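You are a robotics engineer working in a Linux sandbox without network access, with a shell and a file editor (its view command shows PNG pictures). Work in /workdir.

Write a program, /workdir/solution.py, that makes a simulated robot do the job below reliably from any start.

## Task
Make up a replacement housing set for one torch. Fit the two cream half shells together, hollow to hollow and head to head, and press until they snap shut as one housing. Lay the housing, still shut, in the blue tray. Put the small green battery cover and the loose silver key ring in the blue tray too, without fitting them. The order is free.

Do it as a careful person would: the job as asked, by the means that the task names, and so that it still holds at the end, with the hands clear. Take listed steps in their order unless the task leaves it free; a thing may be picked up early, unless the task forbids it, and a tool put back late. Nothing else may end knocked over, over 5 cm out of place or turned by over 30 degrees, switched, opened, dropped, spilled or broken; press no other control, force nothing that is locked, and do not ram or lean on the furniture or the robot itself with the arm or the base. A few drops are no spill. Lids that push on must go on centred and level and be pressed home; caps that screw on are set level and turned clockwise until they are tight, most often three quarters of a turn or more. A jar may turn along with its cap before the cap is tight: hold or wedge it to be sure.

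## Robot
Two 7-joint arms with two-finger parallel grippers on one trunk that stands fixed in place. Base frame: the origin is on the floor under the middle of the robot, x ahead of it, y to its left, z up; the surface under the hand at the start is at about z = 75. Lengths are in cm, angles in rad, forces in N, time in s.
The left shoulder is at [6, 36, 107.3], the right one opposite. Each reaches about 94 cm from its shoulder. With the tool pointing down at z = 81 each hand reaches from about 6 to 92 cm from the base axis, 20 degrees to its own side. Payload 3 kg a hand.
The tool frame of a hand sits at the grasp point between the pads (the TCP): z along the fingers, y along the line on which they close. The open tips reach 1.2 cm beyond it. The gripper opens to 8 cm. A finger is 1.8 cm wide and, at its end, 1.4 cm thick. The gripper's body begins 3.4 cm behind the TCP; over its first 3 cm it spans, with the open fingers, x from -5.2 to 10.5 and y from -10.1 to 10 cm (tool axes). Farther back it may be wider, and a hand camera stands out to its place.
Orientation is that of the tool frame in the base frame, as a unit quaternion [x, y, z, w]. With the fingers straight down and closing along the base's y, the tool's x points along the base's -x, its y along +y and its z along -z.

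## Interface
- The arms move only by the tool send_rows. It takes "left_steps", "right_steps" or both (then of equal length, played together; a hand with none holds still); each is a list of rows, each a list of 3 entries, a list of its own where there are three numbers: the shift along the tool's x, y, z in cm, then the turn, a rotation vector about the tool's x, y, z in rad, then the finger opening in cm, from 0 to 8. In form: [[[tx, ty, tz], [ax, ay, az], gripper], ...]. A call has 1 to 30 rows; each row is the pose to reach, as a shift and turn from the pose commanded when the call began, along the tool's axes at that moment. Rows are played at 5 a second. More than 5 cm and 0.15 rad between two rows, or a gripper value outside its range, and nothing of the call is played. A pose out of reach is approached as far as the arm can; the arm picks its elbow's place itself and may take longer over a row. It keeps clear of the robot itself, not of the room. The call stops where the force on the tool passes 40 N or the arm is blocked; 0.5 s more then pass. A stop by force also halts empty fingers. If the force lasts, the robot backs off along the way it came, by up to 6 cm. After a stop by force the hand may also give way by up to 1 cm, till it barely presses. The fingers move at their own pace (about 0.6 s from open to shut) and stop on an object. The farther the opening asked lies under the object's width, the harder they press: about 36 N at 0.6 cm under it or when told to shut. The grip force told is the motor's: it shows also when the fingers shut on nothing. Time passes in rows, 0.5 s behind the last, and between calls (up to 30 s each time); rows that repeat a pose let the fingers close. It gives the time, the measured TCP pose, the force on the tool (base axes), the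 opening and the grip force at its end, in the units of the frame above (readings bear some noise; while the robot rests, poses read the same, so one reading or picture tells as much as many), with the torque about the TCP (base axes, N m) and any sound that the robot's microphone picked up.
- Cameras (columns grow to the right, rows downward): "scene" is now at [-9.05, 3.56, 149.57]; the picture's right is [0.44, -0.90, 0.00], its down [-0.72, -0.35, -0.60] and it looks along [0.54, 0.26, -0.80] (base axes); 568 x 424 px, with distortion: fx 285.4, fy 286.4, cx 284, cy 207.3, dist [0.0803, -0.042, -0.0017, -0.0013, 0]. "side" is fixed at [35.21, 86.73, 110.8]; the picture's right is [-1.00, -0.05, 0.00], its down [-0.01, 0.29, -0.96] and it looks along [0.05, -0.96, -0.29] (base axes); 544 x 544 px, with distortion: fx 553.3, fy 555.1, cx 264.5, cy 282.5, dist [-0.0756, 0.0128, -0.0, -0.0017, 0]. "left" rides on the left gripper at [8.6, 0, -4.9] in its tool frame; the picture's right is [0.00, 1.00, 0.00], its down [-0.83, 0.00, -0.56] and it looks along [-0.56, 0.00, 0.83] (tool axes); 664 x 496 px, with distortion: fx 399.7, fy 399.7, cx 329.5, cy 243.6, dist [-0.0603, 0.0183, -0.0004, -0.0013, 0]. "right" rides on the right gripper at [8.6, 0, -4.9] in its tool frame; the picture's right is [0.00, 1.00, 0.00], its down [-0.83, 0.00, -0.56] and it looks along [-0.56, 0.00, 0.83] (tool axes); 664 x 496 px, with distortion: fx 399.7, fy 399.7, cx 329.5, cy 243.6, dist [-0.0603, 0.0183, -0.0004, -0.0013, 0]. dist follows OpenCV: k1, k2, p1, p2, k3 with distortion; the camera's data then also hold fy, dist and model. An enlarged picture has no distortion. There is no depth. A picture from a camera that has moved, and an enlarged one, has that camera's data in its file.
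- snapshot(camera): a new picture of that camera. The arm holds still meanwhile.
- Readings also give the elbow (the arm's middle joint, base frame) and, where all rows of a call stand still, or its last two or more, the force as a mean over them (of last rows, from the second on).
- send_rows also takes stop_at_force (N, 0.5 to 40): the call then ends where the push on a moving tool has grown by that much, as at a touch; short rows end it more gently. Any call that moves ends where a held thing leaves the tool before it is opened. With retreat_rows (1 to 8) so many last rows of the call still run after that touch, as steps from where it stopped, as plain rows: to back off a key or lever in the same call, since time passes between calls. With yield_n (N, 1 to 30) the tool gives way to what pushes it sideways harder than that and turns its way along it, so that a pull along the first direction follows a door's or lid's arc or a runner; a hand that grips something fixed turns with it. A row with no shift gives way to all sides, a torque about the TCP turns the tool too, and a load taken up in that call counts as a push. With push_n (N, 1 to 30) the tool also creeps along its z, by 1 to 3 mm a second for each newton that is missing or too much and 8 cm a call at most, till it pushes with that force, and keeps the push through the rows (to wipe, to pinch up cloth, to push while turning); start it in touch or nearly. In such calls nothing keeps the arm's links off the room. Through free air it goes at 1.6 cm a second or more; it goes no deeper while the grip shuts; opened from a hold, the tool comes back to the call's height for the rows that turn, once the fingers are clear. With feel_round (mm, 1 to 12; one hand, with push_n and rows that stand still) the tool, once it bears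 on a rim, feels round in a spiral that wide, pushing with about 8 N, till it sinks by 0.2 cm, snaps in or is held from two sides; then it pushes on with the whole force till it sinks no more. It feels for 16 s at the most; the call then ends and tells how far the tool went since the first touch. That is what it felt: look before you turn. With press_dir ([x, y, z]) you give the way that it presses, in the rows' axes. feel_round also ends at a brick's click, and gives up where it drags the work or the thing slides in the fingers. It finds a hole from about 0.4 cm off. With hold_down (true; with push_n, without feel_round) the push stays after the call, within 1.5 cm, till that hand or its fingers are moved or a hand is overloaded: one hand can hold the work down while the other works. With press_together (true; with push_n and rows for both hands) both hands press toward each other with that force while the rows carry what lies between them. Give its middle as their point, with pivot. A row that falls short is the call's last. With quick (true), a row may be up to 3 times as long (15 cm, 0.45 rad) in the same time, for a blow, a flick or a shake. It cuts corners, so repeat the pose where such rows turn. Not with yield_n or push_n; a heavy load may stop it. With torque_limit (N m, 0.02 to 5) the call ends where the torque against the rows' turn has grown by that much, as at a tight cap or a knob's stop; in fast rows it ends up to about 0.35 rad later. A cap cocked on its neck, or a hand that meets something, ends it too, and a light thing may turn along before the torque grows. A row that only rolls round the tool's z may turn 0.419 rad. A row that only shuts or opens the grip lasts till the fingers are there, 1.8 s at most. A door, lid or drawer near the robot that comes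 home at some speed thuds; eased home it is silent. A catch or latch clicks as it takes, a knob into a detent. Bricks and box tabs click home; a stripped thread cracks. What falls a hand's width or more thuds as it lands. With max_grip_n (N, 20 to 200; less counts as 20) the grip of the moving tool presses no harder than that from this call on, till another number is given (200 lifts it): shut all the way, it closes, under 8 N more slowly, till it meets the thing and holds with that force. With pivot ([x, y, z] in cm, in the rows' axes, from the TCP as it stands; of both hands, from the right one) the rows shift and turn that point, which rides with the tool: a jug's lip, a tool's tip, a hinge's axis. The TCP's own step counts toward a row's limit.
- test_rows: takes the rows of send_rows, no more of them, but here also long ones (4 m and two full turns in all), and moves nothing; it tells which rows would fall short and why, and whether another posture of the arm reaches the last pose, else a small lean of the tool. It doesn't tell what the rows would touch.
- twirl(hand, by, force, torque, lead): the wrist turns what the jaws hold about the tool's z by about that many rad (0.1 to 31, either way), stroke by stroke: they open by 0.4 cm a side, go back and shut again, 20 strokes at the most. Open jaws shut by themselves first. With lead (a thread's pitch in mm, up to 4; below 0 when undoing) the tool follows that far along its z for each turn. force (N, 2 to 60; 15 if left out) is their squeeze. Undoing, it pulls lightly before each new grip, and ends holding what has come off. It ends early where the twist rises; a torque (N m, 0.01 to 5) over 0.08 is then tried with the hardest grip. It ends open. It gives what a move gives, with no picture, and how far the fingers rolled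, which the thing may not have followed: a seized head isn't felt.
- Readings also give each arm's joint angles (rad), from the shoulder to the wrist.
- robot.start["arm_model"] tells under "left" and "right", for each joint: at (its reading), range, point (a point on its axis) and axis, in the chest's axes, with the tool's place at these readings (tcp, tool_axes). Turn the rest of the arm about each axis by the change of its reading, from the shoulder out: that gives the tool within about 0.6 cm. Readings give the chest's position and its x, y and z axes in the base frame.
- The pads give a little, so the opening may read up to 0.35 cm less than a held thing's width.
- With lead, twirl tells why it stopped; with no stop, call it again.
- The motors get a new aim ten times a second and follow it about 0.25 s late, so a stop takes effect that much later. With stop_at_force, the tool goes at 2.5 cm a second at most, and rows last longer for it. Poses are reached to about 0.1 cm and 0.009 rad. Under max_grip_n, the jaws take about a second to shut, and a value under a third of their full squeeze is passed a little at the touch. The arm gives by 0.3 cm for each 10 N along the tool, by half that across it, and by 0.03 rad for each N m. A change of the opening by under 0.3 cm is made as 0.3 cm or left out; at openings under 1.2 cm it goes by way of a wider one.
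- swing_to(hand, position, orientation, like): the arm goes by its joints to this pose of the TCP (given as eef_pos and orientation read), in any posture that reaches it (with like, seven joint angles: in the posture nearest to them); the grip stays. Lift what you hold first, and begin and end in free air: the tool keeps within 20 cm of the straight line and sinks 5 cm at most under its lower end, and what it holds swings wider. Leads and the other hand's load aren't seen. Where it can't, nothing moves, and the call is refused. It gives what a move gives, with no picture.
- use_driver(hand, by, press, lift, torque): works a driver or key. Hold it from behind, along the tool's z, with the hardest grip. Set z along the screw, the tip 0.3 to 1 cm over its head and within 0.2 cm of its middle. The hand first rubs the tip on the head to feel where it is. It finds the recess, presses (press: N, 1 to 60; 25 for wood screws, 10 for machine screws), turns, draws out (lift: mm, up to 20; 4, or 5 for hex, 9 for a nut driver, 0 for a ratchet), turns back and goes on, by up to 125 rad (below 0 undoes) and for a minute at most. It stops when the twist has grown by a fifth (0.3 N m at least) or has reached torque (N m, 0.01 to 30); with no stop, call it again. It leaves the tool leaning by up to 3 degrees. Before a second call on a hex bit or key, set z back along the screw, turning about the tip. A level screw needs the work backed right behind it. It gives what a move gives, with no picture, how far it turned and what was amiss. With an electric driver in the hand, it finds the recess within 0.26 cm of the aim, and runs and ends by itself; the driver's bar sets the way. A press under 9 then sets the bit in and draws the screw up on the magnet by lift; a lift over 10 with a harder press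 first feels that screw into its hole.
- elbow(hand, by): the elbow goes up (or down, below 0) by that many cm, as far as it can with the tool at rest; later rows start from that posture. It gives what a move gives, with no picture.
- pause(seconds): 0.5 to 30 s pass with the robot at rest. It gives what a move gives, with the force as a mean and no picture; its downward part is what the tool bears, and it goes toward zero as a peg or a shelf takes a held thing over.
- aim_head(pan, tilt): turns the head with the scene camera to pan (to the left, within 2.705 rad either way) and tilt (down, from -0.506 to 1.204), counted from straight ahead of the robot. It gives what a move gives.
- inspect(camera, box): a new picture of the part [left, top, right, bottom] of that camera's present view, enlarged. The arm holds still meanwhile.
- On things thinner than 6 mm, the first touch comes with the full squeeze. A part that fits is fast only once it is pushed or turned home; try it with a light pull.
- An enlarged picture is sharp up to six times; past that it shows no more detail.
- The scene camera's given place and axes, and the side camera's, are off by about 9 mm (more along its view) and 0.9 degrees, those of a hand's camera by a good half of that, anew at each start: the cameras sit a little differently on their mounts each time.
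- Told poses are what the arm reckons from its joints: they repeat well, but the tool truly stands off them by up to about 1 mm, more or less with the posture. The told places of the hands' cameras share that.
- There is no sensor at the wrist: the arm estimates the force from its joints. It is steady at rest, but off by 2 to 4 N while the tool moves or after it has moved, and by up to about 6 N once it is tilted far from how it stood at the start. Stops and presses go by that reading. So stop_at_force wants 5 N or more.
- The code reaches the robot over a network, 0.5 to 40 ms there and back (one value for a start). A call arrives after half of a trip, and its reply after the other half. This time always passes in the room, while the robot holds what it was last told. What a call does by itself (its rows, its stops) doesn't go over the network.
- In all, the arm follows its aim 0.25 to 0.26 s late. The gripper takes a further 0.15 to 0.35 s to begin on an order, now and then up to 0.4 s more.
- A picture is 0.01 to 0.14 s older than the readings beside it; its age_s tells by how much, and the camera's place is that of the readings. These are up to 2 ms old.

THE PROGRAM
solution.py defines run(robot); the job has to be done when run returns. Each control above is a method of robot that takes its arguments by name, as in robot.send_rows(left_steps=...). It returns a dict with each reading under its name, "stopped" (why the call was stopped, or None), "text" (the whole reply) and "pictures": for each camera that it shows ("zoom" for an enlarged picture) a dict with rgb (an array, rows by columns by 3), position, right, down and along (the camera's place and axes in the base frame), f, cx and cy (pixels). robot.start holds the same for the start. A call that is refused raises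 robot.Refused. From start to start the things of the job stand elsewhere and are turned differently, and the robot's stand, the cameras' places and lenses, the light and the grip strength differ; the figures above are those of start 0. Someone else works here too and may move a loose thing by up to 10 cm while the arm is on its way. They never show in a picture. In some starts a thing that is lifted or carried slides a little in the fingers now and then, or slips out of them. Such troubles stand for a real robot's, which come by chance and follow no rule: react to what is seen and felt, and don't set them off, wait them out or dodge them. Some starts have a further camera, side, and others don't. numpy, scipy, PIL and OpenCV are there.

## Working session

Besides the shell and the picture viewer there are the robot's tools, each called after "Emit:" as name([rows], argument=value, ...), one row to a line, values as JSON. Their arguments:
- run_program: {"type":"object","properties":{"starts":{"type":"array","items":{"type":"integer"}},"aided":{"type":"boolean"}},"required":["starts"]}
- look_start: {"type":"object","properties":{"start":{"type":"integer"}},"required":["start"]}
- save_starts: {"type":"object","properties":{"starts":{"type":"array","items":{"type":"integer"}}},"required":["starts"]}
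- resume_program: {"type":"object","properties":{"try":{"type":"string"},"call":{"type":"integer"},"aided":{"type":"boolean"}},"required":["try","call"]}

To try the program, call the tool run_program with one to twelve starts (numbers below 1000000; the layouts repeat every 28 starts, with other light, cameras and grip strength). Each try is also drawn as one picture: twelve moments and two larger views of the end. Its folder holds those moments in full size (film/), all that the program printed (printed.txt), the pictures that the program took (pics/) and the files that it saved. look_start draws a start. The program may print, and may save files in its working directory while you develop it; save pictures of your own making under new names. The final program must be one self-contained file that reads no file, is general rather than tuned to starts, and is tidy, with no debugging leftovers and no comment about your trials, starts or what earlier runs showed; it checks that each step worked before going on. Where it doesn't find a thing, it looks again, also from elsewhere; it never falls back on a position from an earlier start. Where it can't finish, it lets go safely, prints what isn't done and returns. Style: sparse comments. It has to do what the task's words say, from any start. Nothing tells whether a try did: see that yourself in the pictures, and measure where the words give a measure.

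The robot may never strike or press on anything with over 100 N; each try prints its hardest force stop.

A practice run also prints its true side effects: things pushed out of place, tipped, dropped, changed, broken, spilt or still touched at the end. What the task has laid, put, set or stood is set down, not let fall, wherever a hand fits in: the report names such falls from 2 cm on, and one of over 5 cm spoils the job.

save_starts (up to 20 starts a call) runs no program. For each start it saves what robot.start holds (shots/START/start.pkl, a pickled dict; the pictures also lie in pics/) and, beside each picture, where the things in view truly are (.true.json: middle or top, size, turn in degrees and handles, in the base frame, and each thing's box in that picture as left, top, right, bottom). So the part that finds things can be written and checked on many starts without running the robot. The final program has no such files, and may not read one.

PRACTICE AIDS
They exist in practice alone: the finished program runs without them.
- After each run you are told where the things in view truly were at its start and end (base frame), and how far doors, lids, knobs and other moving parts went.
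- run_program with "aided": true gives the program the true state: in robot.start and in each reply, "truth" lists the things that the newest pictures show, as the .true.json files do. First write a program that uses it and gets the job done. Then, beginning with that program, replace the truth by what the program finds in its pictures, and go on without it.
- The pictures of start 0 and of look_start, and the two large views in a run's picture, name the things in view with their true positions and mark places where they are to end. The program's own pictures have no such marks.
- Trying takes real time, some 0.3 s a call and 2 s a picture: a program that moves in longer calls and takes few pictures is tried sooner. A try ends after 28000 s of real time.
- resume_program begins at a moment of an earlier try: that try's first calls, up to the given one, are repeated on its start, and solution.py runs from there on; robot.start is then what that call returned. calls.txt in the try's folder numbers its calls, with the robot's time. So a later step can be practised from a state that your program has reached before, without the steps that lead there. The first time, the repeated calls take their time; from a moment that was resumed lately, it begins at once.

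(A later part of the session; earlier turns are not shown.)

```bash
cd /workdir; cat src/e_job.py
```

```text
class Trouble(Exception):
    """A step has failed; the cost is taken from the patience left for the thing in hand."""

    def __init__(self, why, cost=2):
        super().__init__(why)
        self.cost = cost


# Where the camera looks, from how far, and the hand's yaw and lean.
SURVEY = [((44, -25), 33, 0.0, 0.6), ((60, -26), 30, 1.3, 0.45), ((58, -5), 30, 0.5, 0.15),
          ((46, 19), 38, 0.15, 0.3), ((58, 20), 42, 0.15, 0.0), ((42, -2), 30, 2.4, 0.6)]
CLOSE_UPS = [((46, -16), 18, 3.1, 0.1), ((46, -14), 17, 1.0, 0.0)]
FURTHER = [((33, -30), 30, 2.6, 0.0), ((54, -42), 36, 2.6, 0.6), ((70, -16), 34, 2.9, 0.5), ((60, 2), 32, 3.2, 0.6),
           ((38, 22), 40, 2.6, 0.45), ((32, 6), 36, 1.6, 0.5), ((50, -14), 40, -0.8, 0.6)]
OTHER_SIDES = np.array([2.2, np.pi, -2.2])
PARTS = ('housing', 'cover', 'ring')
HALF_SIZE = {'upper': (3.3, 1.8), 'lower': (3.3, 1.8), 'housing': (3.3, 1.9), 'cover': (1.9, 0.7), 'ring': (2.0, 1.4)}
AROUND = np.arange(8) * np.pi / 4
CHAIN = 2.8

# turn: of the closing line from the thing's y; at: point in the thing's x and y; tips: height over the floor, or a preload.
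Grip = collections.namedtuple('Grip', 'turn at opening widths tips cost')
END_GRIP = Grip(np.pi / 2, (-0.03, -0.12), 7.4, (5.9, 6.5), 0.1, 0)
SIDE_GRIPS = [Grip(0, (-0.7, 0.15), 4.8, (2.2, 3.6), 0.1, 0), Grip(0, (2.0, -0.15), 3.8, (1.2, 3), 0.1, 1)]
GRIPS = {
    'housing': [Grip(np.pi / 2, (-0.03, -0.15), 7.8, (5.9, 6.6), 0.7, 0), Grip(0, (-0.7, 0.15), 4.6, (2.2, 3.5), 0.4, 2),
                Grip(0, (2.0, -0.15), 3.6, (1.8, 3), 0.4, 3)],
    'cover': [Grip(0, (x, 0), 2.8, (0.8, 1.5), -0.15, 2 * abs(x)) for x in (0, -1, 1)]
    + [Grip(np.pi / 2, (0, 0), 4.8, (3, 3.9), -0.15, 3)],
    'ring': [Grip(a, (0, 0), 3.9, (2, 2.8), -0.1, 3 * abs(a)) for a in (0, -0.5, 0.5, -1, 1, 1.5)]}
# held: the thing's pose in the hand; hang: its depth under the TCP; origin: the hand's pose as it took it.
Load = collections.namedtuple('Load', 'name grip held hang origin')
CARRY_GRIP = 20
TIPPING = -1.3  # the way a half is tipped over, from the arm's bearing


def high_grips(upper, floor):
    """Grips for an upper half that rests on something: by its ends, level with its rim, else by its sides."""
    tail, middle, head = upper.place([(x, -0.15, 0) for x in (-3.2, 0, 3.1)])[:, 2] - floor
    leaning = middle < 0.9
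    tips = max(min(tail + 0.15 - 0.25 * leaning, head + 0.8), 0.5) if upper.R[2, 2] > 0 else max(tail - 0.6, 1.35)
    downhill = -np.sign(upper.R[2, 1])
    ends = [Grip(np.pi / 2, (-0.03, downhill * aside - 0.15), 7.9, (5.5, 6.7), tips, cost)
            for aside, cost in ((0.6 * leaning, 0), (0.3, 0.3))]
    return ends + [Grip(0, (0, 0), 5.0, (1.2, 3.6), max(middle, 0.6), 0.6)]


class Bench:
    """Knows where the things lie, and takes the right hand among them."""

    def __init__(self, robot):
        self.robot, self.arm = robot, Arm(robot, 'right')
        self.top, self.front = 75.0, 30.0
        self.press = np.zeros((0, 3))
        self.places = {}
        self.leads = {}
        self.handled = set()
        self.load = None

    @property
    def shut(self):
        return 'snap' in self.arm.heard

    def clearance(self, p, R):
        """Room between the hand and the bench press, seen from above."""
        if not len(self.press):
            return 99.0
        points = Pose(hand_down(heading(R[:, 1]) - np.pi / 2), p - 6 * R[:, 2]).local(self.press)
        wrist = flat_distance(self.press, p - 16 * R[:, 2]) - 7
        return min(box_distance(points, (2.2, 10.3)).min(), box_distance(points, (8, 2), (2.7, 0)).min(), wrist.min())

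    def comfort(self, pose):
        """The least of the margins, in cm, that a pose leaves the arm; up to 3."""
        p, R = pose.t, pose.R
        return min(self.clearance(p, R), 10 * (2.7 - abs(self.arm.twist(p, R))), 3 * self.arm.reach(p, R), 3)

    def merit(self, pose):
        twist = self.arm.twist(pose.t, pose.R)
        return self.comfort(pose) - 0.05 * (abs(twist - self.arm.twist(self.arm.p, self.arm.R)) + abs(twist))

    def outlines(self, *but):
        filled = np.vstack([box_outline((1, 1), 0, 8), box_outline((0.5, 0.4), 0, 3)])
        return [pose.place(filled * [*HALF_SIZE[name], 0]) for name, pose in self.places.items() if name not in (*but, 'tray')]

    def tray_walls(self):
        return [self.places['tray'].place(box_outline(half, 0, 24)) for half in (TRAY_INSIDE, TRAY_RIM, TRAY_OUTSIDE)]

    def finger_room(self, pose, opening, *but):
        """Room between the open fingers and the tray's walls or the other things."""
        inside, *rim = self.tray_walls()
        low, high = np.vstack(self.outlines(*but) + [inside]), np.vstack(rim)
        return min(box_distance(pose.local(low), (0.9, opening / 2 + 1.5)).min(),
                   box_distance(pose.local(high), (1.2, opening / 2 + 2.5)).min())

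    def off_rim(self, point):
        return abs(box_distance(self.places['tray'].local(point), TRAY_RIM))

    def brink(self, point):
        """How far a point lies within the strip from which a falling thing might leave the bench."""
        return max(self.front + 8 - point[0], 0)

    def in_tray(self, point):
        return 'tray' in self.places and box_distance(self.places['tray'].local(point), TRAY_INSIDE) < 0

    def floor(self, point):
        return self.top + TRAY_FLOOR * self.in_tray(point)

    def go(self, p, R=None, **options):
        if not self.arm.move(p, R, **options):
            raise Trouble(self.arm.stopped or 'a pose is out of reach', 1 if self.dropped() else 3)

    def rise(self, height, step=2.5):
        if self.arm.p[2] < height - 0.2:
            self.go(at_height(self.arm.p, height), step=step)

    def travel(self, p, R, **options):
        """Bows the way to keep off the press and the tray's walls and, with a load, to pass over bare bench."""
        below = self.outlines(self.load.name) if self.load else []

        def hazard(q, Q):
            risk = max(2.5 - self.clearance(q, Q), 0) + 3 * max(-self.arm.reach(q, Q), 0)
            if self.load:
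                risk += 0.3 * self.brink(q) + 0.2 * sum(max(3.5 - flat_distance(points, q).min(), 0) for points in below)
                if q[2] - self.load.hang < self.top + TRAY_HEIGHT:
                    risk += 3 * max(7 - self.off_rim(q), 0)
            return risk

        def cost(bow):
            return 0.05 * abs(bow) + 10 * np.mean([hazard(*pose) for pose in self.arm.path(p, R, 2.0, bow)])

        far = flat_distance(p, self.arm.p) > 8
        self.go(p, R, bow=min((0, 3, -3, 6, -6, 10, -10), key=cost) if far else 0, **options)

    def untangle(self):
        """Brings the elbow back on top where it has swung out."""
        arm = self.arm
        if abs(arm.joints[2]) > 1.0 and not self.load:
            log('UNTANGLE', arm.joints)
            p, R = at_height((50, -24), self.top + 26), hand_down(1.0)
            arm.move(at_height(arm.p, max(arm.p[2], self.top + 14)))
            arm.move(p, R)
            arm.read(self.robot.swing_to(hand='right', position=p.tolist(), like=[0.27, 0, 0, 2.3, 0, 0.9, -0.73],
                                         orientation=Rot.from_matrix(R).as_quat().tolist()))

    def candidates(self, view, kind):
        if kind == 'tray':
            return find_trays(view, self.top)
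        if kind == 'cover':
            return find_covers(view, self.top)
        if kind == 'shell':
            return [pose for pose in find_shells(view, self.top + 0.8 * self.shut)
                    if not len(self.press) or flat_distance(self.press, pose.t).min() > 3]
        rings = [ring for ring in find_rings(view, self.top) if ring.score > 0.6 or self.in_tray(ring.t)]
        for ring in rings:
            marks, share = self.torch_marks(view, ring)
            ring.score -= 0.5 if marks.sum() > 150 else 0.25 * (share < 0.9)
        return rings

    def torch_marks(self, view, ring):
        shells = [pose for name, pose in self.places.items() if name in ('upper', 'lower', 'housing')]
        marks, share = white_bodies(view, ring, shells)
        return marks & (not self.in_tray(ring.t)), share

    def hangs_on_torch(self, view, ring):
        """Gloss on the bench moves with the camera; a torch stays where it is."""
        marks = self.torch_marks(view, ring)[0]
        if marks.sum() > 100:
            marks &= self.torch_marks(self.hover(ring.t, self.arm.yaw + OTHER_SIDES), ring)[0]
        log('marks', ring.t, marks.sum())
        return marks.sum() > 100

    def take_in(self, views):
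        """Lists for each kind of thing the places where the views show one, best first."""
        for kind in ('tray', 'shell', 'cover', 'ring'):
            found = [pose for view in views for pose in self.candidates(view, kind)]
            leads = self.leads[kind] = []
            for pose in sorted(found, key=lambda pose: -pose.score):
                if all(flat_distance(pose.t, lead.t) > 2.0 for lead in leads) and self.arm.reach(pose.t, hand_down(0)) > -5:
                    leads.append(pose)
            if kind != 'shell' and leads and (kind == 'tray' or kind not in self.places):
                self.places[kind] = leads[0]

    def overlook(self, stations):
        views = []
        self.untangle()
        self.rise(self.top + 14)
        for spot, distance, yaw, lean in stations:
            pose = self.arm.aim(at_height(spot, self.top), distance, yaw, lean)
            if self.clearance(pose.t, pose.R) > 1:
                self.arm.move(pose.t, pose.R, rest=3)
                views.append(self.arm.look())
        return views

    def survey(self):
        left = Arm(self.robot, 'left')
        left.move(left.p + [-12, 0, 0])
        left.move([24, 52, 108])
        views = self.overlook(SURVEY + CLOSE_UPS)
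        self.arm.mount, self.top, count = calibrate(views, self.top)
        log('cal', self.arm.mount, round(self.top, 3), count, self.arm.cast)
        self.press, self.front = find_press(views, self.top), find_front(views, self.top)
        log('front', self.front)
        self.take_in(views)
        if 'tray' not in self.places:
            self.find_tray()
        log({k: [(p.t[:2].round(1).tolist(), round(float(p.score), 2)) for p in v] for k, v in self.leads.items()}, self.press.min(0), self.press.max(0))

    def find_tray(self):
        for stations in (SURVEY, FURTHER):
            self.take_in(self.overlook(stations))
            if self.leads['tray']:
                return
        raise Trouble('the tray is not to be found', 10)

    def hover(self, target, yaws, distance=21):
        self.untangle()
        self.arm.opening = 8
        self.rise(self.top + 9)
        poses = [self.arm.aim(at_height(target, self.top), distance, yaw, lean) for yaw in yaws for lean in (0.3, 0.1)]
        goal = max(poses, key=lambda pose: self.merit(pose) + abs(pose.R[2, 0]))
        if self.comfort(goal) > -3:
            with contextlib.suppress(Trouble):
                self.travel(goal.t, goal.R, rest=3)
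        return self.arm.look()

    def look_into_tray(self, yaws=AROUND):
        view = self.hover(self.places['tray'].t, yaws, 24)
        self.places['tray'] = next(iter(find_trays(view, self.top)), self.places['tray'])
        log('tray seen', self.places['tray'].t, eul(self.places['tray'].R), spy(self, 'tray'))
        return view

    def identify(self, view, kind, pose):
        if kind != 'shell':
            return None if kind == 'ring' and self.hangs_on_torch(view, pose) else kind, pose
        close = self.arm.zoom(pose.t, 4.5)
        if self.shut:
            fit = fit_housing(close, pose, self.floor(pose.t))
            log('housing', fit.t, eul(fit.R), round(fit.score, 2), spy(self, 'housing'))
            return 'housing', fit if fit.score > 0.6 else pose
        name, pose = fit_shell(close, pose, self.floor(pose.t))
        log('fit', name, pose.t, eul(pose.R), round(pose.score, 2), spy(self, name or 'upper'))
        return name, pose

    def examine(self, kind, lead, wanted):
        """Looks at a place from close by, from either side if need be, and notes what lies there or near it."""
        yaws = heading(lead.R[:, 0]) + (np.pi / 2 if kind == 'shell' else 0) + np.array([0, np.pi])
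        for last_look in (False, True):
            view = self.hover(lead.t, yaws)
            seen = set()
            for pose in sorted(self.candidates(view, kind), key=lambda pose: flat_distance(pose.t, lead.t))[:3]:
                name, pose = self.identify(view, kind, pose)
                if name and name not in seen:
                    self.places[name] = pose
                    seen.add(name)
                if name == wanted:
                    break
            if wanted in seen:
                if last_look or flat_distance(self.places[wanted].t, lead.t) < 5:
                    return True
                lead = self.places[wanted]
            elif seen and wanted not in self.places:
                return False
            else:
                yaws = self.arm.yaw + OTHER_SIDES
        return False

    def locate(self, name):
        kind = name if name in ('cover', 'ring') else 'shell'
        last = self.places.get(name)
        if last and self.examine(kind, last, name):
            return self.places[name]
        for stations in ([SURVEY, FURTHER] if last else [None, SURVEY, FURTHER]):
            if stations:
                self.take_in(self.overlook(stations))
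            taken = [pose.t for other, pose in self.places.items() if other not in (name, 'tray')]

            def promise(lead):
                known = any(flat_distance(lead.t, p) < 1 for p in taken)
                return lead.score - known - (0.01 * flat_distance(lead.t, last.t) if last else 0)

            leads = [lead for lead in self.leads[kind] if name not in self.handled or flat_distance(lead.t, last.t) < 25]
            for lead in sorted(leads[:4], key=promise, reverse=True):
                if self.examine(kind, lead, name):
                    return self.places[name]
        raise Trouble(f'the {name} is not to be found', 10)


class Job(Bench):
    def __init__(self, robot):
        super().__init__(robot)
        self.laid = set()
        self.tray_home, self.tray_doubted = None, False
        self.missed = None
        self.failures = collections.Counter()

    def grip_pose(self, thing, grip, side):
        yaw = heading(thing.R[:, 0]) + grip.turn + side * np.pi
        spot = thing.place([*grip.at, 0])
        return Pose(hand_down(yaw), at_height(spot, self.floor(thing.t) + TIP))

    def choose_grip(self, name, thing, grips, bonus=lambda side: 0, beneath=()):
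        """The best grip and its side; None where the fingers have no room, or have missed too often."""
        if sum(self.failures.values()) >= (2 if self.in_tray(thing.t) else 4):
            return None
        options = []
        for grip, side in itertools.product(grips, (0, 1)):
            pose = self.grip_pose(thing, grip, side)
            room = self.finger_room(pose, grip.opening, name, *beneath)
< truncated lines 311-403 >
...       self.failures.clear()
        self.handled.add(name)

    def check_load(self):
        low, high = self.load.grip.widths
        if not low < self.arm.gap < high or self.dropped():
            raise Trouble(f'the {self.load.name} is not held')

    def dropped(self):
        return self.arm.gap < 0.3 or 'left the tool' in (self.arm.stopped or '')

    def set_down(self):
        """Lowers the load until it is borne, lets go, and gives the height at which it was borne."""
        arm, load = self.arm, self.load
        level = self.floor(arm.p) + load.hang
        arm.move(at_height(arm.p, level + 0.5), step=0.5, stop_at_force=8)
        if not arm.stopped:
            arm.shift(-2.4 * UP, step=0.1, stop_at_force=5)
        log(' down', round(arm.p[2] - level, 2), arm.force, arm.gap)
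        self.check_load()
        height = arm.p[2] - level
        self.places[load.name] = arm.pose @ load.held
        arm.jaws(min(arm.gap + 0.7, 8), 5)
        self.load = None
        self.go(arm.p + 5 * UP, step=1.0)
        return height

    def put_back(self, why):
        origin = self.load.origin
        self.travel(at_height(origin.t, self.arm.p[2]), origin.R, step=3.0)
        self.set_down()
        raise Trouble(why)

    def let_go(self):
        """Frees the hand after a trouble, and lifts it clear."""
        arm = self.arm
        if self.load:
            self.places[self.load.name] = arm.pose @ self.load.held
            low = self.load.grip.widths[0]
            if not self.dropped() and (arm.gap > low or arm.p[2] < self.top + self.load.hang + 0.8):
                with contextlib.suppress(Trouble):
                    self.set_down()
        self.load = None
        arm.jaws(min(arm.gap + 0.7, 8), 2)
        arm.move(at_height(arm.p, max(arm.p[2], self.top + 10)), step=2.0)
        arm.jaws(8, 3)

    def see_in_hand(self):
        arm = self.arm
        shell = arm.pose @ self.load.held
        view = arm.zoom(shell.t + 0.5 * UP, 3.3)
        view.clear[:] = 1
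        fit = fit_pose(view, UPPER, shell, [0.1, 0.3, 0.2, 0.1, 0.05, 0.05], reaches=COARSE,
                       hidden=lambda points: abs(arm.pose.local(points)[:, 1]) > arm.gap / 2 - 0.1)
        log('  in hand', arm.gap, (shell.inverse() @ fit).t, eul(shell.R.T @ fit.R), round(fit.score, 2))
        if fit.score < 0.6 or angle_between(fit.R, shell.R) > 0.25:
            self.put_back('the upper half has shifted in the fingers')
        self.load = self.load._replace(held=arm.pose.inverse() @ fit)

    def mating_pose(self):
        lower = self.places['lower']
        roll = Rot.from_matrix(lower.R).as_euler('ZYX')[2] - CUP_RESTS[0][1]
        if abs(roll) > 0.15:
            lower = Pose(lower.R @ turn('x', -roll), lower.t + 1.15 * roll * lower.R[:, 1])
        return lower @ self.load.held.inverse()

    def approach_lower(self):
        """Carries the upper half to just beyond the lower one, where the camera sees both."""
        arm, lower, goal = self.arm, self.places['lower'], self.mating_pose()
        spot = at_height(goal.t - 4.5 * goal.R[:, 0], self.top + TIP + 2.4)
        line = self.places['tray'].local(np.linspace(arm.p, spot, 30))
        spot[2] += 2.2 * (box_distance(line, TRAY_OUTSIDE).min() < 6.5)
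        self.rise(spot[2], step=0.6)
        self.travel(spot, goal.R, step=2.5, rest=3)
        self.check_load()
        name, fit = fit_shell(arm.zoom(lower.t, 3.8), lower, self.top)
        log('lower', name, fit.t, eul(fit.R), round(fit.score, 2), spy(self, 'lower'))
        if name != 'lower' or fit.score < 0.7:
            self.put_back('the lower half has moved')
        self.places['lower'] = fit

    def press_home(self, goal, slack):
        """Presses, ever harder, if the halves meet at the height at which their pins should."""
        arm = self.arm
        self.go(at_height(goal.t, max(arm.p[2] - 1, goal.t[2] + 1.2)), goal.R, step=2.0)
        self.go(goal.t + 0.5 * UP, goal.R, step=0.4, stop_at_force=8)
        arm.settle(goal.t + 0.5 * UP, goal.R)
        arm.shift(-0.8 * UP, step=0.06, stop_at_force=5)
        say(self, 'touch', goal)
        self.check_load()
        if not arm.stopped or not -slack < arm.p[2] - goal.t[2] < 0.35:
            return
        for force in (10, 16, 20, 24, 27, 30):
            arm.stay(8, push_n=force, max_grip_n=CARRY_GRIP if force < 15 else 200)
            say(self, force, goal)
            if self.shut or arm.stopped:
                break
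        for _ in range(5):
            if self.shut or arm.stopped:
                break
            arm.shift(-0.2 * UP, step=0.04, rest=2)
            say(self, 'more', goal)

    def open_spot(self, near):
        """Where there is room to turn a half over, and whether the near place will do as well."""
        things = np.vstack(self.outlines('upper') + [self.press])

        def worth(spot):
            lane = spot + np.outer([-12, -6, 0, 5, 10], along(self.arm.bearing(spot) + TIPPING))
            room = min(min(flat_distance(things, q).min() for q in lane), self.off_rim(lane).min() - 7)
            return min(room, 6) - 0.02 * flat_distance(spot, near) - 20 * self.in_tray(spot) - 0.5 * max(spot[0] - 54, 0) - self.brink(spot - [2, 0, 0])

        spots = [at_height(xy, self.top) for xy in itertools.product(np.arange(40, 53, 3), np.arange(-42, -9, 3))]
        return max(spots, key=worth), worth(at_height(near, self.top)) > max(map(worth, spots)) - 1.5

    def move_aside(self, upper, spot):
        """Lays the upper half at an open spot, its head to the robot's right."""
        floor = self.floor(upper.t)
        if upper.t[2] - floor > (1.6 if upper.R[2, 2] < 0 else 0.25):
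            choice = self.choose_grip('upper', upper, high_grips(upper, floor), beneath=HALF_SIZE)
        else:
            choice = self.choose_grip('upper', upper, SIDE_GRIPS)
        if not choice:
            return self.drag('upper', upper)
        self.pick('upper', upper, *choice)
        R = turn('z', self.arm.bearing(spot) + TIPPING - heading(upper.R[:, 0])) @ self.arm.R
        self.rise(self.top + self.load.hang + (TRAY_HEIGHT + 0.6 if self.off_rim(self.arm.p) < 9 else 2.4), step=0.8)
        self.travel(at_height(spot - R @ self.load.held.t, self.arm.p[2]), R, step=2.5)
        self.set_down()

    def turn_over(self, upper):
        """Stands a half that lies hollow up on its head, takes a new hold, and lays it down on its rim."""
        arm, yaw = self.arm, heading(upper.R[:, 0])
        arm.opening = SIDE_GRIPS[0].opening
        self.travel(at_height(upper.place([-1.5, 0, 0]), self.top + 9), hand_down(yaw, -0.47))
        for depth, first, last in ((-0.42, -0.47, 1.1), (0.9, -0.6, 0.75)):
            spot = upper.place([-1.5, 0, depth])
            self.go(spot + 1.5 * UP, hand_down(yaw, first), step=1.5)
            self.go(spot, step=0.4, stop_at_force=8)
            arm.jaws(0, 7, max_grip_n=CARRY_GRIP)
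            log(' tipping', arm.gap, arm.p, spy(self, 'upper'))
            self.load = Load('upper', SIDE_GRIPS[0], arm.pose.inverse() @ upper, spot[2] - self.top, arm.pose)
            self.check_load()
            shell = self.load.held.place(UPPER.reshape(-1, 3))
            for lean in np.linspace(first, last, 5)[1:]:
                R = hand_down(yaw, lean)
                self.go(at_height(spot, self.top + 0.6 - (shell @ R.T)[:, 2].min()), R, step=0.7)
            arm.shift(-1.2 * UP, step=0.1, stop_at_force=5)
            log(' tipped', arm.p, arm.force, arm.gap, spy(self, 'upper'))
            upper = self.places['upper'] = arm.pose @ self.load.held
            arm.jaws(SIDE_GRIPS[0].opening, 5)
            self.load = None
        self.go(arm.p + 10 * UP, step=2.0)

    def ready_halves(self):
        """Brings the upper half to lie dome up and free, and gives the side from which to take it."""
        for _ in range(6):
            if self.shut:
                raise Trouble('the halves have snapped shut on the way', 0)
            upper = self.locate('upper')
            flat = upper.R[2, 2] > 0.995 and abs(upper.t[2] - self.floor(upper.t)) < 0.2
            if flat and self.choose_grip('upper', upper, [END_GRIP]):
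                lower = self.locate('lower')

                def suits_lower(side):
                    pose = self.grip_pose(lower, END_GRIP, side)
                    beyond = Pose(pose.R, pose.t - 4.5 * pose.R[:, 0])
                    return (0.5 * min(self.comfort(pose), self.comfort(beyond)) - 0.2 * self.brink(beyond.t)
                            - 0.02 * flat_distance(beyond.t, upper.t))

                choice = self.choose_grip('upper', upper, [END_GRIP], suits_lower)
                if choice:
                    return choice[1]
            spot, there = self.open_spot(upper.t)
            facing = abs(wrap(heading(upper.R[:, 0]) - self.arm.bearing(upper.t) - TIPPING)) < 0.35
            if upper.R[2, 2] < -0.85 and there and facing:
                self.turn_over(upper)
            else:
                self.move_aside(upper, spot)
        raise Trouble('the upper half does not come to lie dome up', 6)

    def note_housing(self):
        if 'upper' in self.places:
            self.places['housing'] = self.places.pop('lower', self.places.pop('upper'))

    def close_housing(self):
        side = self.ready_halves()
        self.pick('upper', self.places['upper'], END_GRIP, side)
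        for slack in (0, 0.05, 0.15):
            self.approach_lower()
            self.see_in_hand()
            goal = self.mating_pose()
            self.press_home(goal, slack)
            if self.shut:
                self.note_housing()
                self.load = self.load._replace(name='housing', hang=goal.t[2] - self.top, origin=goal)
            self.check_load()
            self.go(at_height(self.arm.p, goal.t[2] + 1.3), step=0.3, max_grip_n=CARRY_GRIP)
            self.check_load()
            if self.shut:
                return
        self.put_back('the halves did not snap shut')

    def spot_in_tray(self):
        """The hand's pose that leaves most room to the walls, the press and what lies in the tray."""
        tray, load = self.places['tray'], self.load
        outline = load.held.place(box_outline(HALF_SIZE[load.name], 0, 4))
        others = self.outlines(load.name)

        def worth(pose):
            thing = pose @ load.held
            room = min([self.finger_room(pose, load.grip.widths[1] + 0.5, load.name),
                        -box_distance(tray.local(pose.place(outline)), TRAY_INSIDE).max()]
                       + [box_distance(thing.local(points), HALF_SIZE[load.name]).min() for points in others])
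            aside = abs(tray.local(pose.t)[0]) if load.name == 'housing' else room
            return 4 * min(room, 1.0) + self.merit(pose) + 0.2 * aside - 0.1 * self.brink(pose.t)

        spots = itertools.product(np.arange(-4, 4.1), np.arange(-6, 6.1), np.arange(4) * np.pi / 2)
        return max((Pose(hand_down(heading(tray.R[:, 0]) + yaw), tray.place([x, y, 0])) for x, y, yaw in spots), key=worth)

    def lay(self):
        arm, tray, name = self.arm, self.places['tray'], self.load.name
        goal = self.spot_in_tray()
        over = self.top + self.load.hang + TRAY_HEIGHT + 0.6
        self.rise(over, step=0.8)
        chain = CHAIN if name == 'ring' and not self.in_tray(arm.p) else 0  # it would catch on the rim
        self.travel(at_height(goal.t, over), goal.R, step=2.0 if chain else 3.0, rest=3,
                    hop=lambda q: chain * np.clip(1.75 - self.off_rim(q) / 2, 0, 1))
        self.check_load()
        log('tray', tray.t, tray.local(goal.t), round(self.clearance(goal.t, goal.R), 1), spy(self, 'tray'))
        if not self.tray_doubted and not tray_stands(arm.look(), tray, [self.places[other] for other in self.laid]):
            self.tray_doubted = True
            with contextlib.suppress(Trouble):
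                self.put_back('')
            self.let_go()
            self.find_tray()
            raise Trouble('the tray has moved')
        self.tray_doubted = False
        load = self.load
        if self.set_down() < -0.8 and load.grip is END_GRIP:
            arm.heard = ''
            self.places.update(upper=self.places.pop('housing'), lower=load.origin @ load.held)
            raise Trouble('the lower half stayed behind')
        self.laid.add(name)

    def deliver(self, name):
        if name == 'housing' and not self.shut:
            self.close_housing()
            return self.lay()
        if name == 'housing':
            self.note_housing()
        for _ in range(3):
            thing = self.locate(name)
            if self.off_rim(thing.t) < 7.5:
                self.look_into_tray()
            choice = self.choose_grip(name, thing, GRIPS[name])
            if choice:
                self.pick(name, thing, *choice)
                return self.lay()
            tray_shifted = flat_distance(self.places['tray'].t, self.tray_home) > 1.8
            if self.in_tray(thing.t) and (name != 'ring' or tray_shifted):  # fallen in where no hand fits
                return self.laid.add(name)
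            self.drag(name, thing)
        raise Trouble(f'the fingers have no room beside the {name}', 10)

    def persist(self, name):
        patience = 20
        self.failures.clear()
        while patience > 0 and name not in self.laid:
            try:
                self.deliver(name)
            except (Trouble, self.robot.Refused) as trouble:
                print('Trying again:', trouble)
                log('TROUBLE', trouble, self.robot.n, self.arm.p)
                patience -= getattr(trouble, 'cost', 5)
                self.let_go()

    def seen_in_tray(self):
        seen, yaws = set(), AROUND
        for _ in range(3):
            view = self.look_into_tray(yaws)
            for name in set(PARTS) - seen:
                found = self.candidates(view, 'shell' if name == 'housing' else name)
                log('check', name, [(p.t.round(1), round(p.score, 2)) for p in found if self.in_tray(p.t)])
                if any(self.in_tray(pose.t) for pose in found) and (self.shut or name != 'housing'):
                    seen.add(name)
            if len(seen) == len(PARTS):
                break
            yaws = yaws[abs(wrap(yaws - self.arm.yaw)) > 0.9]
        return seen

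    def work(self):
        self.survey()
        self.tray_home = self.places['tray'].t
        for _ in range(2):
            for name in PARTS:
                self.persist(name)
            self.laid = self.seen_in_tray()
            if len(self.laid) == len(PARTS):
                return


def run(robot):
    job = Job(wrap_robot(robot))
    try:
        job.work()
    except (Trouble, robot.Refused) as trouble:
        print('Stopped:', trouble)
        job.let_go()
    if not job.shut:
        print('Not done: the halves are not snapped together.')
    for name in sorted(set(PARTS) - job.laid):
        print(f'Not done: the {name} is not seen in the tray.')
```

```bash
cd /workdir; sed -n 305,408p src/e_job.py
```

```text
        if sum(self.failures.values()) >= (2 if self.in_tray(thing.t) else 4):
            return None
        options = []
        for grip, side in itertools.product(grips, (0, 1)):
            pose = self.grip_pose(thing, grip, side)
            room = self.finger_room(pose, grip.opening, name, *beneath)
            if room > 0.1 and self.comfort(pose) > -3:
                cost = grip.cost + 0.4 * self.failures[name, grip.turn, grip.cost]
                options.append((min(room, 0.5) - cost + 0.5 * self.merit(pose) + bonus(side), grip, side))
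        return max(options, key=lambda option: option[0])[1:] if options else None

    def way_out(self, name, thing):
        """The slide that leaves most room for a grip, and squeezes the thing against nothing."""
        grip = GRIPS.get(name, [END_GRIP])[0]
        near = np.vstack(self.outlines(name) + self.tray_walls() + [self.press])

        def worth(way):
            stages = [Pose(thing.R, thing.t + s * way) for s in np.linspace(0, 1, 6)]
            rooms = [min(box_distance(pose.local(near), HALF_SIZE[name]).min(), 0.8) for pose in stages]
            grip_room = self.finger_room(self.grip_pose(stages[-1], grip, 0), grip.opening, name)
            risk = 3 * (rooms[0] - min(rooms)) + self.brink(stages[-1].t) * (not self.in_tray(thing.t))
            risk += 20 * any(self.in_tray(pose.t) != self.in_tray(thing.t) for pose in stages)
            return min(grip_room, 1) + np.mean(rooms) - risk - 0.05 * np.linalg.norm(way)

        lengths = (2.4,) if self.in_tray(thing.t) else (2, 3.5, 5, 7)  # the tray may slide along
        return max((length * along(a) for length in lengths for a in np.arange(16) * np.pi / 8), key=worth)

    def drag(self, name, thing):
        """Slides a thing out into the open under the shut finger tips."""
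        arm, way = self.arm, self.way_out(name, thing)
        middle = at_height(thing.t, self.floor(thing.t) + TIP)
        ahead = middle + 0.4 * along(heading(way))

        def worth(pose):
            room = min(self.finger_room(Pose(pose.R, pose.t + s * way), 0, name) for s in (0, 0.5, 1))
            return 5 * min(room, 0.3) + self.merit(pose) - flat_distance(pose.t, ahead)

        yaws = heading(self.places['tray'].R[:, 0]) + np.arange(12) * np.pi / 6
        spots = [ahead] + [middle + 0.85 * along(yaw) for yaw in yaws]
        goal = max((Pose(hand_down(yaw), spot) for yaw in yaws for spot in spots), key=worth)
        spot = goal.t
        log('drag', name, thing.t, way, round(self.finger_room(goal, 0, name), 2), spot - middle, spy(self, name))
        self.failures.clear()
        arm.jaws(0, 8)
        self.travel(spot + 6 * UP, goal.R)
        arm.move(spot + 3.2 * UP, step=1.0, stop_at_force=8)
        if not arm.stopped:
            arm.shift(-3.5 * UP, step=0.15, stop_at_force=5)
        log(' on', arm.p - spot, arm.force)
        if arm.p[2] < spot[2] + 3.2:
            arm.shift(way, step=0.3, push_n=5)
            self.places[name] = Pose(thing.R, thing.t + way)
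        self.rise(self.top + 7)
        arm.jaws(8, 1)

    def refind(self, name, thing):
        """The last look before a grasp, with the fingers already above the thing."""
        view, floor = self.arm.zoom(thing.t + 0.5 * UP * (name == 'upper'), 3.6), self.floor(thing.t)
        if name in ('upper', 'housing'):
            fit = fit_dome(view, thing) if name == 'upper' else fit_housing(view, thing, floor)
            found = [fit] if fit.score > 0.7 and fit.R[:, 0] @ thing.R[:, 0] > 0.9 else []
        else:
            find = find_covers if name == 'cover' else find_rings
            found = [Pose(thing.R, pose.t) for pose in find(view, floor, centre=thing.t, half=4)]
        for pose in found:
            if flat_distance(pose.t, thing.t) < 1.5:
                return pose
        if self.missed is not None and flat_distance(self.missed, thing.t) < 0.6:
            return thing
        self.missed = thing.t
        raise Trouble(f'the {name} is not seen where it lay')

    def pick(self, name, thing, grip, side):
        arm = self.arm
        goal = self.grip_pose(thing, grip, side)
        arm.opening = grip.opening
        self.travel(goal.t + 7 * UP, goal.R)
        if self.off_rim(thing.t) > 5.5 and (name != 'upper' or grip is END_GRIP):
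            self.go(goal.t + 3.2 * UP, goal.R, step=2.0, rest=3)
            thing = self.places[name] = self.refind(name, thing)
        log('pick', name, thing.t, eul(thing.R), grip.cost, side, spy(self, name))
        self.failures[name, grip.turn, grip.cost] += 1
        goal = self.grip_pose(thing, grip, side)
        above = goal.t + max(grip.tips, 0.5) * UP
        self.go(above, goal.R, step=0.5, stop_at_force=8)
        arm.settle(above, goal.R, within=0.05)
        if grip.tips < 0.5:
            arm.shift(-1.0 * UP, step=0.07, stop_at_force=5)
            log(' touch', arm.p - goal.t, arm.force)
            if abs(arm.p[2] - goal.t[2]) > 0.25:
                raise Trouble(f'the fingers did not reach the bench beside the {name}')
            arm.shift(grip.tips * UP, rest=1)
        arm.jaws(0, 7, max_grip_n=CARRY_GRIP)
        log(' grip', arm.p - goal.t, arm.force, arm.gap, self.robot.n)
        self.load = Load(name, grip, arm.pose.inverse() @ thing, arm.p[2] - self.floor(thing.t), arm.pose)
        self.check_load()
        arm.shift(1.5 * UP, step=0.3, rest=1)
        self.check_load()
        self.failures.clear()
        self.handled.add(name)

    def check_load(self):
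        low, high = self.load.grip.widths
        if not low < self.arm.gap < high or self.dropped():
```

```bash
cd /workdir; cat src/a_model.py src/c_arm.py
```

```text
"""Snap two torch half shells together; lay housing, battery cover and key ring in the blue tray."""
import collections
import contextlib
import itertools

import cv2
import numpy as np
from scipy.interpolate import CubicSpline
from scipy.optimize import least_squares
from scipy.spatial import cKDTree
from scipy.spatial.transform import Rotation as Rot

UP = np.array([0.0, 0.0, 1.0])
CAM_AT = np.array([8.6, 0.0, -4.9])
CAM_ALONG = np.array([-0.5625, 0.0, 0.8268])
OVERHEAD = 0.597  # lean of the tool that points its camera straight down
TIP = 1.23
CREAM, BRIGHT, BLUE = (-0.45, 1.4, -0.5), (-0.2, 0.3, 0.4), (-1.0, 0.0, 1.0)  # weights of red, green and blue
BENCH_HUE = np.array([0.99, 1.0, 1.095])
FINE = (0.4, 0.3, 0.2, 0.1, 0.06, 0.05)
COARSE = (0.7,) + FINE
SHOULDER = {'right': np.array([6.0, -36.0, 107.3]), 'left': np.array([6.0, 36.0, 107.3])}

# Outside of a half shell (x to the head, y to the handle, parting plane z = 0):
# radii in 0.1 mm, ring by ring from the tail, each ring from the handle side over the back.
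TAIL_ANGLES = np.radians([2, 15, 30, 45, 60, 75, 90])
STATIONS = [-1.7, -1.3, -0.9, -0.5, -0.15, 0.15, 0.4, 0.6, 0.8, 1.0, 1.25, 1.5, 1.8, 2.2, 2.6, 2.95, 3.13]
RADII = np.array([
    [151, 151, 151, 151, 151, 151, 151, 151, 151, 151, 151, 151, 151],
    [153, 153, 152, 150, 149, 147, 146, 145, 146, 146, 147, 147, 146],
    [160, 158, 154, 149, 142, 137, 135, 135, 137, 140, 143, 144, 145],
    [164, 162, 154, 144, 133, 126, 123, 123, 127, 132, 138, 142, 142],
    [168, 165, 154, 139, 126, 118, 114, 115, 120, 127, 135, 140, 140],
    [171, 168, 155, 134, 123, 114, 111, 112, 117, 125, 135, 139, 138],
    [179, 175, 159, 135, 122, 113, 111, 113, 120, 128, 139, 137, 131],
    [184, 180, 163, 137, 122, 113, 111, 115, 124, 132, 144, 136, 126],
    [185, 181, 164, 137, 122, 113, 111, 116, 125, 133, 144, 136, 125],
    [183, 179, 163, 137, 121, 112, 110, 114, 123, 131, 143, 137, 127],
    [178, 173, 158, 134, 120, 111, 108, 111, 118, 127, 138, 137, 131],
    [170, 165, 150, 130, 117, 108, 105, 106, 112, 119, 131, 134, 132],
    [162, 154, 141, 124, 111, 105, 102, 103, 105, 112, 121, 126, 127],
    [148, 142, 130, 115, 106, 103, 101, 102, 102, 104, 110, 114, 115],
    [131, 126, 116, 108, 104, 103, 102, 102, 101, 101, 102, 103, 104],
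    [115, 113, 110, 108, 107, 107, 106, 105, 104, 104, 103, 103, 103],
    [115, 116, 114, 114, 113, 113, 112, 111, 110, 109, 109, 109, 109],
    [122, 123, 122, 121, 120, 120, 119, 118, 118, 117, 117, 116, 117],
    [129, 129, 128, 127, 127, 125, 124, 125, 124, 123, 123, 123, 123],
    [131, 131, 130, 130, 129, 128, 128, 127, 127, 126, 126, 125, 125],
    [133, 133, 132, 131, 131, 130, 129, 129, 128, 127, 127, 127, 126],
    [134, 135, 133, 133, 132, 131, 131, 131, 130, 130, 129, 129, 128],
    [134, 133, 133, 133, 132, 131, 130, 129, 128, 127, 127, 127, 126]]) / 100
HATCH = (-2.0, -0.15, 0.43)  # battery opening: from x, to x, height


def shell_surface():
    rings, spokes = RADII.shape
    u = np.linspace(0, rings - 1, 4 * rings - 3)
    a = np.linspace(0, np.pi, 4 * spokes - 3)
    r = CubicSpline(np.arange(rings), RADII)(u)
    r = CubicSpline(np.linspace(0, np.pi, spokes), r, axis=1)(a)
    polar = np.interp(u, np.arange(len(TAIL_ANGLES)), TAIL_ANGLES)[:, None]
    x = np.interp(u, len(TAIL_ANGLES) - 1 + np.arange(len(STATIONS)), STATIONS)[:, None]
    out = np.stack(np.broadcast_arrays(-np.cos(polar), np.sin(polar) * np.cos(a), np.sin(polar) * np.sin(a)), -1)
    mesh = np.stack(np.broadcast_arrays(x, -0.15 + 0 * a, 0.0), -1) + out * r[..., None]
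    for ring in mesh:
        if HATCH[0] < ring[-1, 0] < HATCH[1]:
            k = np.flatnonzero((ring[:, 1] < -0.5) & (ring[:, 2] < HATCH[2]))[0]
            ring[k:] = ring[k] + (ring[k - 1] - ring[k]) * (HATCH[2] - ring[k, 2]) / (ring[k - 1, 2] - ring[k, 2])
    lip = mesh[-1:] - 0.17 * out[-1:]
    return np.concatenate([mesh, lip, lip])


def away_from_notches(points):
    x, y, z = points[..., 0], points[..., 1], abs(points[..., 2])
    hatch = (np.minimum(abs(x - HATCH[0]), abs(x - HATCH[1])) < 0.15) & (y < -0.5) & (z < 0.5)
    eyelet = (abs(x + 3.2) < 0.3) & (abs(y + 0.1) < 0.28) & (z < 0.22)
    button = (x > 0.1) & (x < 1.0) & (y > 0.4) & (z < 0.35)
    screw = (x > -2.8) & (x < -2.45) & (y < -0.5) & (z < 0.15)
    return ~(hatch | eyelet | button | screw)


UPPER = shell_surface()
LOWER = UPPER * [1, 1, -1]
HOUSING = np.concatenate([UPPER, LOWER[:, ::-1], UPPER[:, :1]], axis=1)

TRAY_OUTSIDE, TRAY_RIM, TRAY_INSIDE = np.array([(7.8, 9.8), (7.25, 9.25), (6.6, 8.6)])
TRAY_HEIGHT, TRAY_FLOOR = 4.0, 0.38
RING_RADIUS = 1.17
CUP_HEIGHT, CUP_RESTS = 1.2, [(-0.044, -0.056), (-0.028, -0.39)]  # pitch and roll of a half that lies hollow up
# How an upper half may rest on the lower one: shift to the side, roll, height.
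PROPS = [(0, 0, 0.5), (0, 0, 1.3), (0, 0.6, 0.9), (0, -0.6, 0.9), (1.6, -0.3, 0.5), (-1.8, 0.35, 0.6),
         (0, np.pi, 1.8), (0, 2.4, 1.5), (0, -2.4, 1.5)]


def box_outline(half, z=0.0, count=12):
    s = np.linspace(-1, 1, count + 1)[:-1] + 1 / count
    one = np.ones(count)
    xy = np.vstack([np.c_[one, s], np.c_[-s, one], np.c_[-one, -s], np.c_[s, -one]]) * half
    return np.c_[xy, np.full(len(xy), z)]


TRAY = np.array([box_outline(TRAY_OUTSIDE - 0.3, 0.0, 30), box_outline(TRAY_OUTSIDE, TRAY_HEIGHT, 30)])
SHELL_OUTLINE = np.r_[UPPER[::-1, 0], UPPER[:, -1]]
HANDLE_HOLE = np.array([(-0.85 + np.cos(a), 0.8 + 0.3 * np.sin(a), 0) for a in np.arange(0, 6.2, 0.4)])


class Arm:
    def __init__(self, robot, name):
        self.robot, self.name = robot, name
        self.mount = np.zeros(6)
        self.cast = colour_cast(robot.start['pictures'][name]['rgb'])
        self.heard = ''
        self.read(robot.start)
        self.opening = min(self.gap, 8.0)

    def read(self, reply):
        self.p = np.array(reply[self.name + '_eef_pos'], float)
        self.R = Rot.from_quat(reply[self.name + '_orientation']).as_matrix()
        self.gap = reply[self.name + '_finger_gap']
        self.force = np.array(reply[self.name + '_force'], float)
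        self.joints = reply[self.name + '_joint angles']
        self.stopped = reply['stopped']
        self.heard += ' '.join(line for line in reply['text'].splitlines() if line.startswith('heard'))

    @property
    def pose(self):
        return Pose(self.R, self.p)

    @property
    def yaw(self):
        return heading(self.R[:, 1]) - np.pi / 2

    def send(self, steps, **options):
        rows = [[np.asarray(d, float).tolist(), np.asarray(w, float).tolist(), float(self.opening)] for d, w in steps]
        self.read(self.robot.send_rows(**{self.name + '_steps': rows}, **options))

    def bearing(self, p):
        return heading(p - SHOULDER[self.name])

    def twist(self, p, R):
        """How far from the middle of its range the wrist stands in this pose."""
        return wrap(heading(R[:, 1]) - np.pi / 2 - self.bearing(p) - 0.785)

    def reach(self, p, R):
        """How far, in cm, the arm is from being fully stretched or folded in this pose."""
        flange = p - 21 * R[:, 2] - SHOULDER[self.name]
        span = np.hypot(flange @ R[:, 2], np.linalg.norm(np.cross(flange, R[:, 2])) - 8.8)
        return min(71 - span, span - 21)

    def path(self, p, R, step, bow=0.0):
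        """Poses on the way to a goal, bowed sideways, and turning the way that the wrist's range allows."""
        sweep = wrap(heading(R[:, 1]) - heading(self.R[:, 1]))
        if abs(sweep) > 0.3:
            now = self.twist(self.p, self.R)
            now += 2 * np.pi * round((-self.joints[6] - 0.785 - now) / (2 * np.pi))
            sweep = self.twist(p, R) + self.bearing(p) - now - self.bearing(self.p)
        tilt = Rot.from_matrix(self.R.T @ turn('z', -sweep) @ R).as_rotvec()
        aside = bow * along(heading(p - self.p) + np.pi / 2)
        length = np.hypot(np.linalg.norm(p - self.p), np.pi * bow)
        n = int(max(length / step, (abs(sweep) + np.linalg.norm(tilt)) / 0.135)) + 1
        return [(self.p + (p - self.p) * s + aside * np.sin(np.pi * s),
                 turn('z', sweep * s) @ self.R @ Rot.from_rotvec(tilt * s).as_matrix())
                for s in np.arange(1, n + 1) / n]

    def at(self, p, R, within=0.4, angle=0.04):
        return np.linalg.norm(self.p - p) < within and angle_between(self.R, R) < angle

    def move(self, p, R=None, step=4.0, rest=0, bow=0.0, hop=lambda q: 0, **options):
        p, R = np.array(p, float), self.R if R is None else R
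        path = [(q + hop(q) * UP, Q) for q, Q in self.path(p, R, step, bow)]
        for _ in range(3):
            while path:
                part = list(itertools.takewhile(lambda q: angle_between(self.R, q[1]) < 2.8, path[:30 - rest]))
                path = path[len(part):]
                steps = [(self.R.T @ (q - self.p), Rot.from_matrix(self.R.T @ Q).as_rotvec()) for q, Q in part]
                self.send(steps + steps[-1:] * (0 if path else rest), **options)
                if self.stopped:
                    return False
                if not self.at(*part[-1], 0.8, 0.013):
                    break
            if self.at(p, R):
                return True
            path = self.path(p, R, step)
        return False

    def settle(self, p, R, within=0.03):
        for _ in range(4):
            if self.stopped or self.at(p, R, within, 0.008):
                break
            self.move(p, R, step=1.0, rest=1)

    def shift(self, d, step=1.0, rest=0, **options):
        n = min(int(np.linalg.norm(d) / step) + 1, 30 - rest)
        steps = [(self.R.T @ d * k / n, np.zeros(3)) for k in range(1, n + 1)]
        self.send(steps + steps[-1:] * rest, **options)

    def stay(self, rows, **options):
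        self.send([(np.zeros(3), np.zeros(3))] * rows, **options)

    def jaws(self, opening, rows=4, **options):
        self.opening = opening
        self.stay(rows, **options)

    def aim(self, target, distance, yaw, lean):
        R = hand_down(yaw, lean)
        return Pose(R, target - R @ (distance * CAM_ALONG + CAM_AT))

    def view(self, pic):
        view = View(pic, self.mount, self.cast)
        view.hide_hand(self.pose, self.gap, self.opening == 0)
        return view

    def look(self):
        return self.view(self.robot.snapshot(camera=self.name)['pictures'][self.name])

    def zoom(self, target, half):
        lens = self.robot.start['pictures'][self.name]
        q = self.R.T @ (target - self.p) - CAM_AT
        depth = max(q @ CAM_ALONG, 1.0)
        middle = np.array([q[1], q @ np.cross(CAM_ALONG, [0, 1, 0])]) * lens['f'] / depth + [lens['cx'], lens['cy']]
        size = np.array(lens['rgb'].shape[1::-1])
        span = np.minimum(half * lens['f'] / depth * size / size[1], size / 2)
        middle = np.clip(middle, span, size - span)
        box = np.r_[middle - span, middle + span].astype(int).tolist()
        return self.view(self.robot.inspect(camera=self.name, box=box)['pictures']['zoom'])
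```

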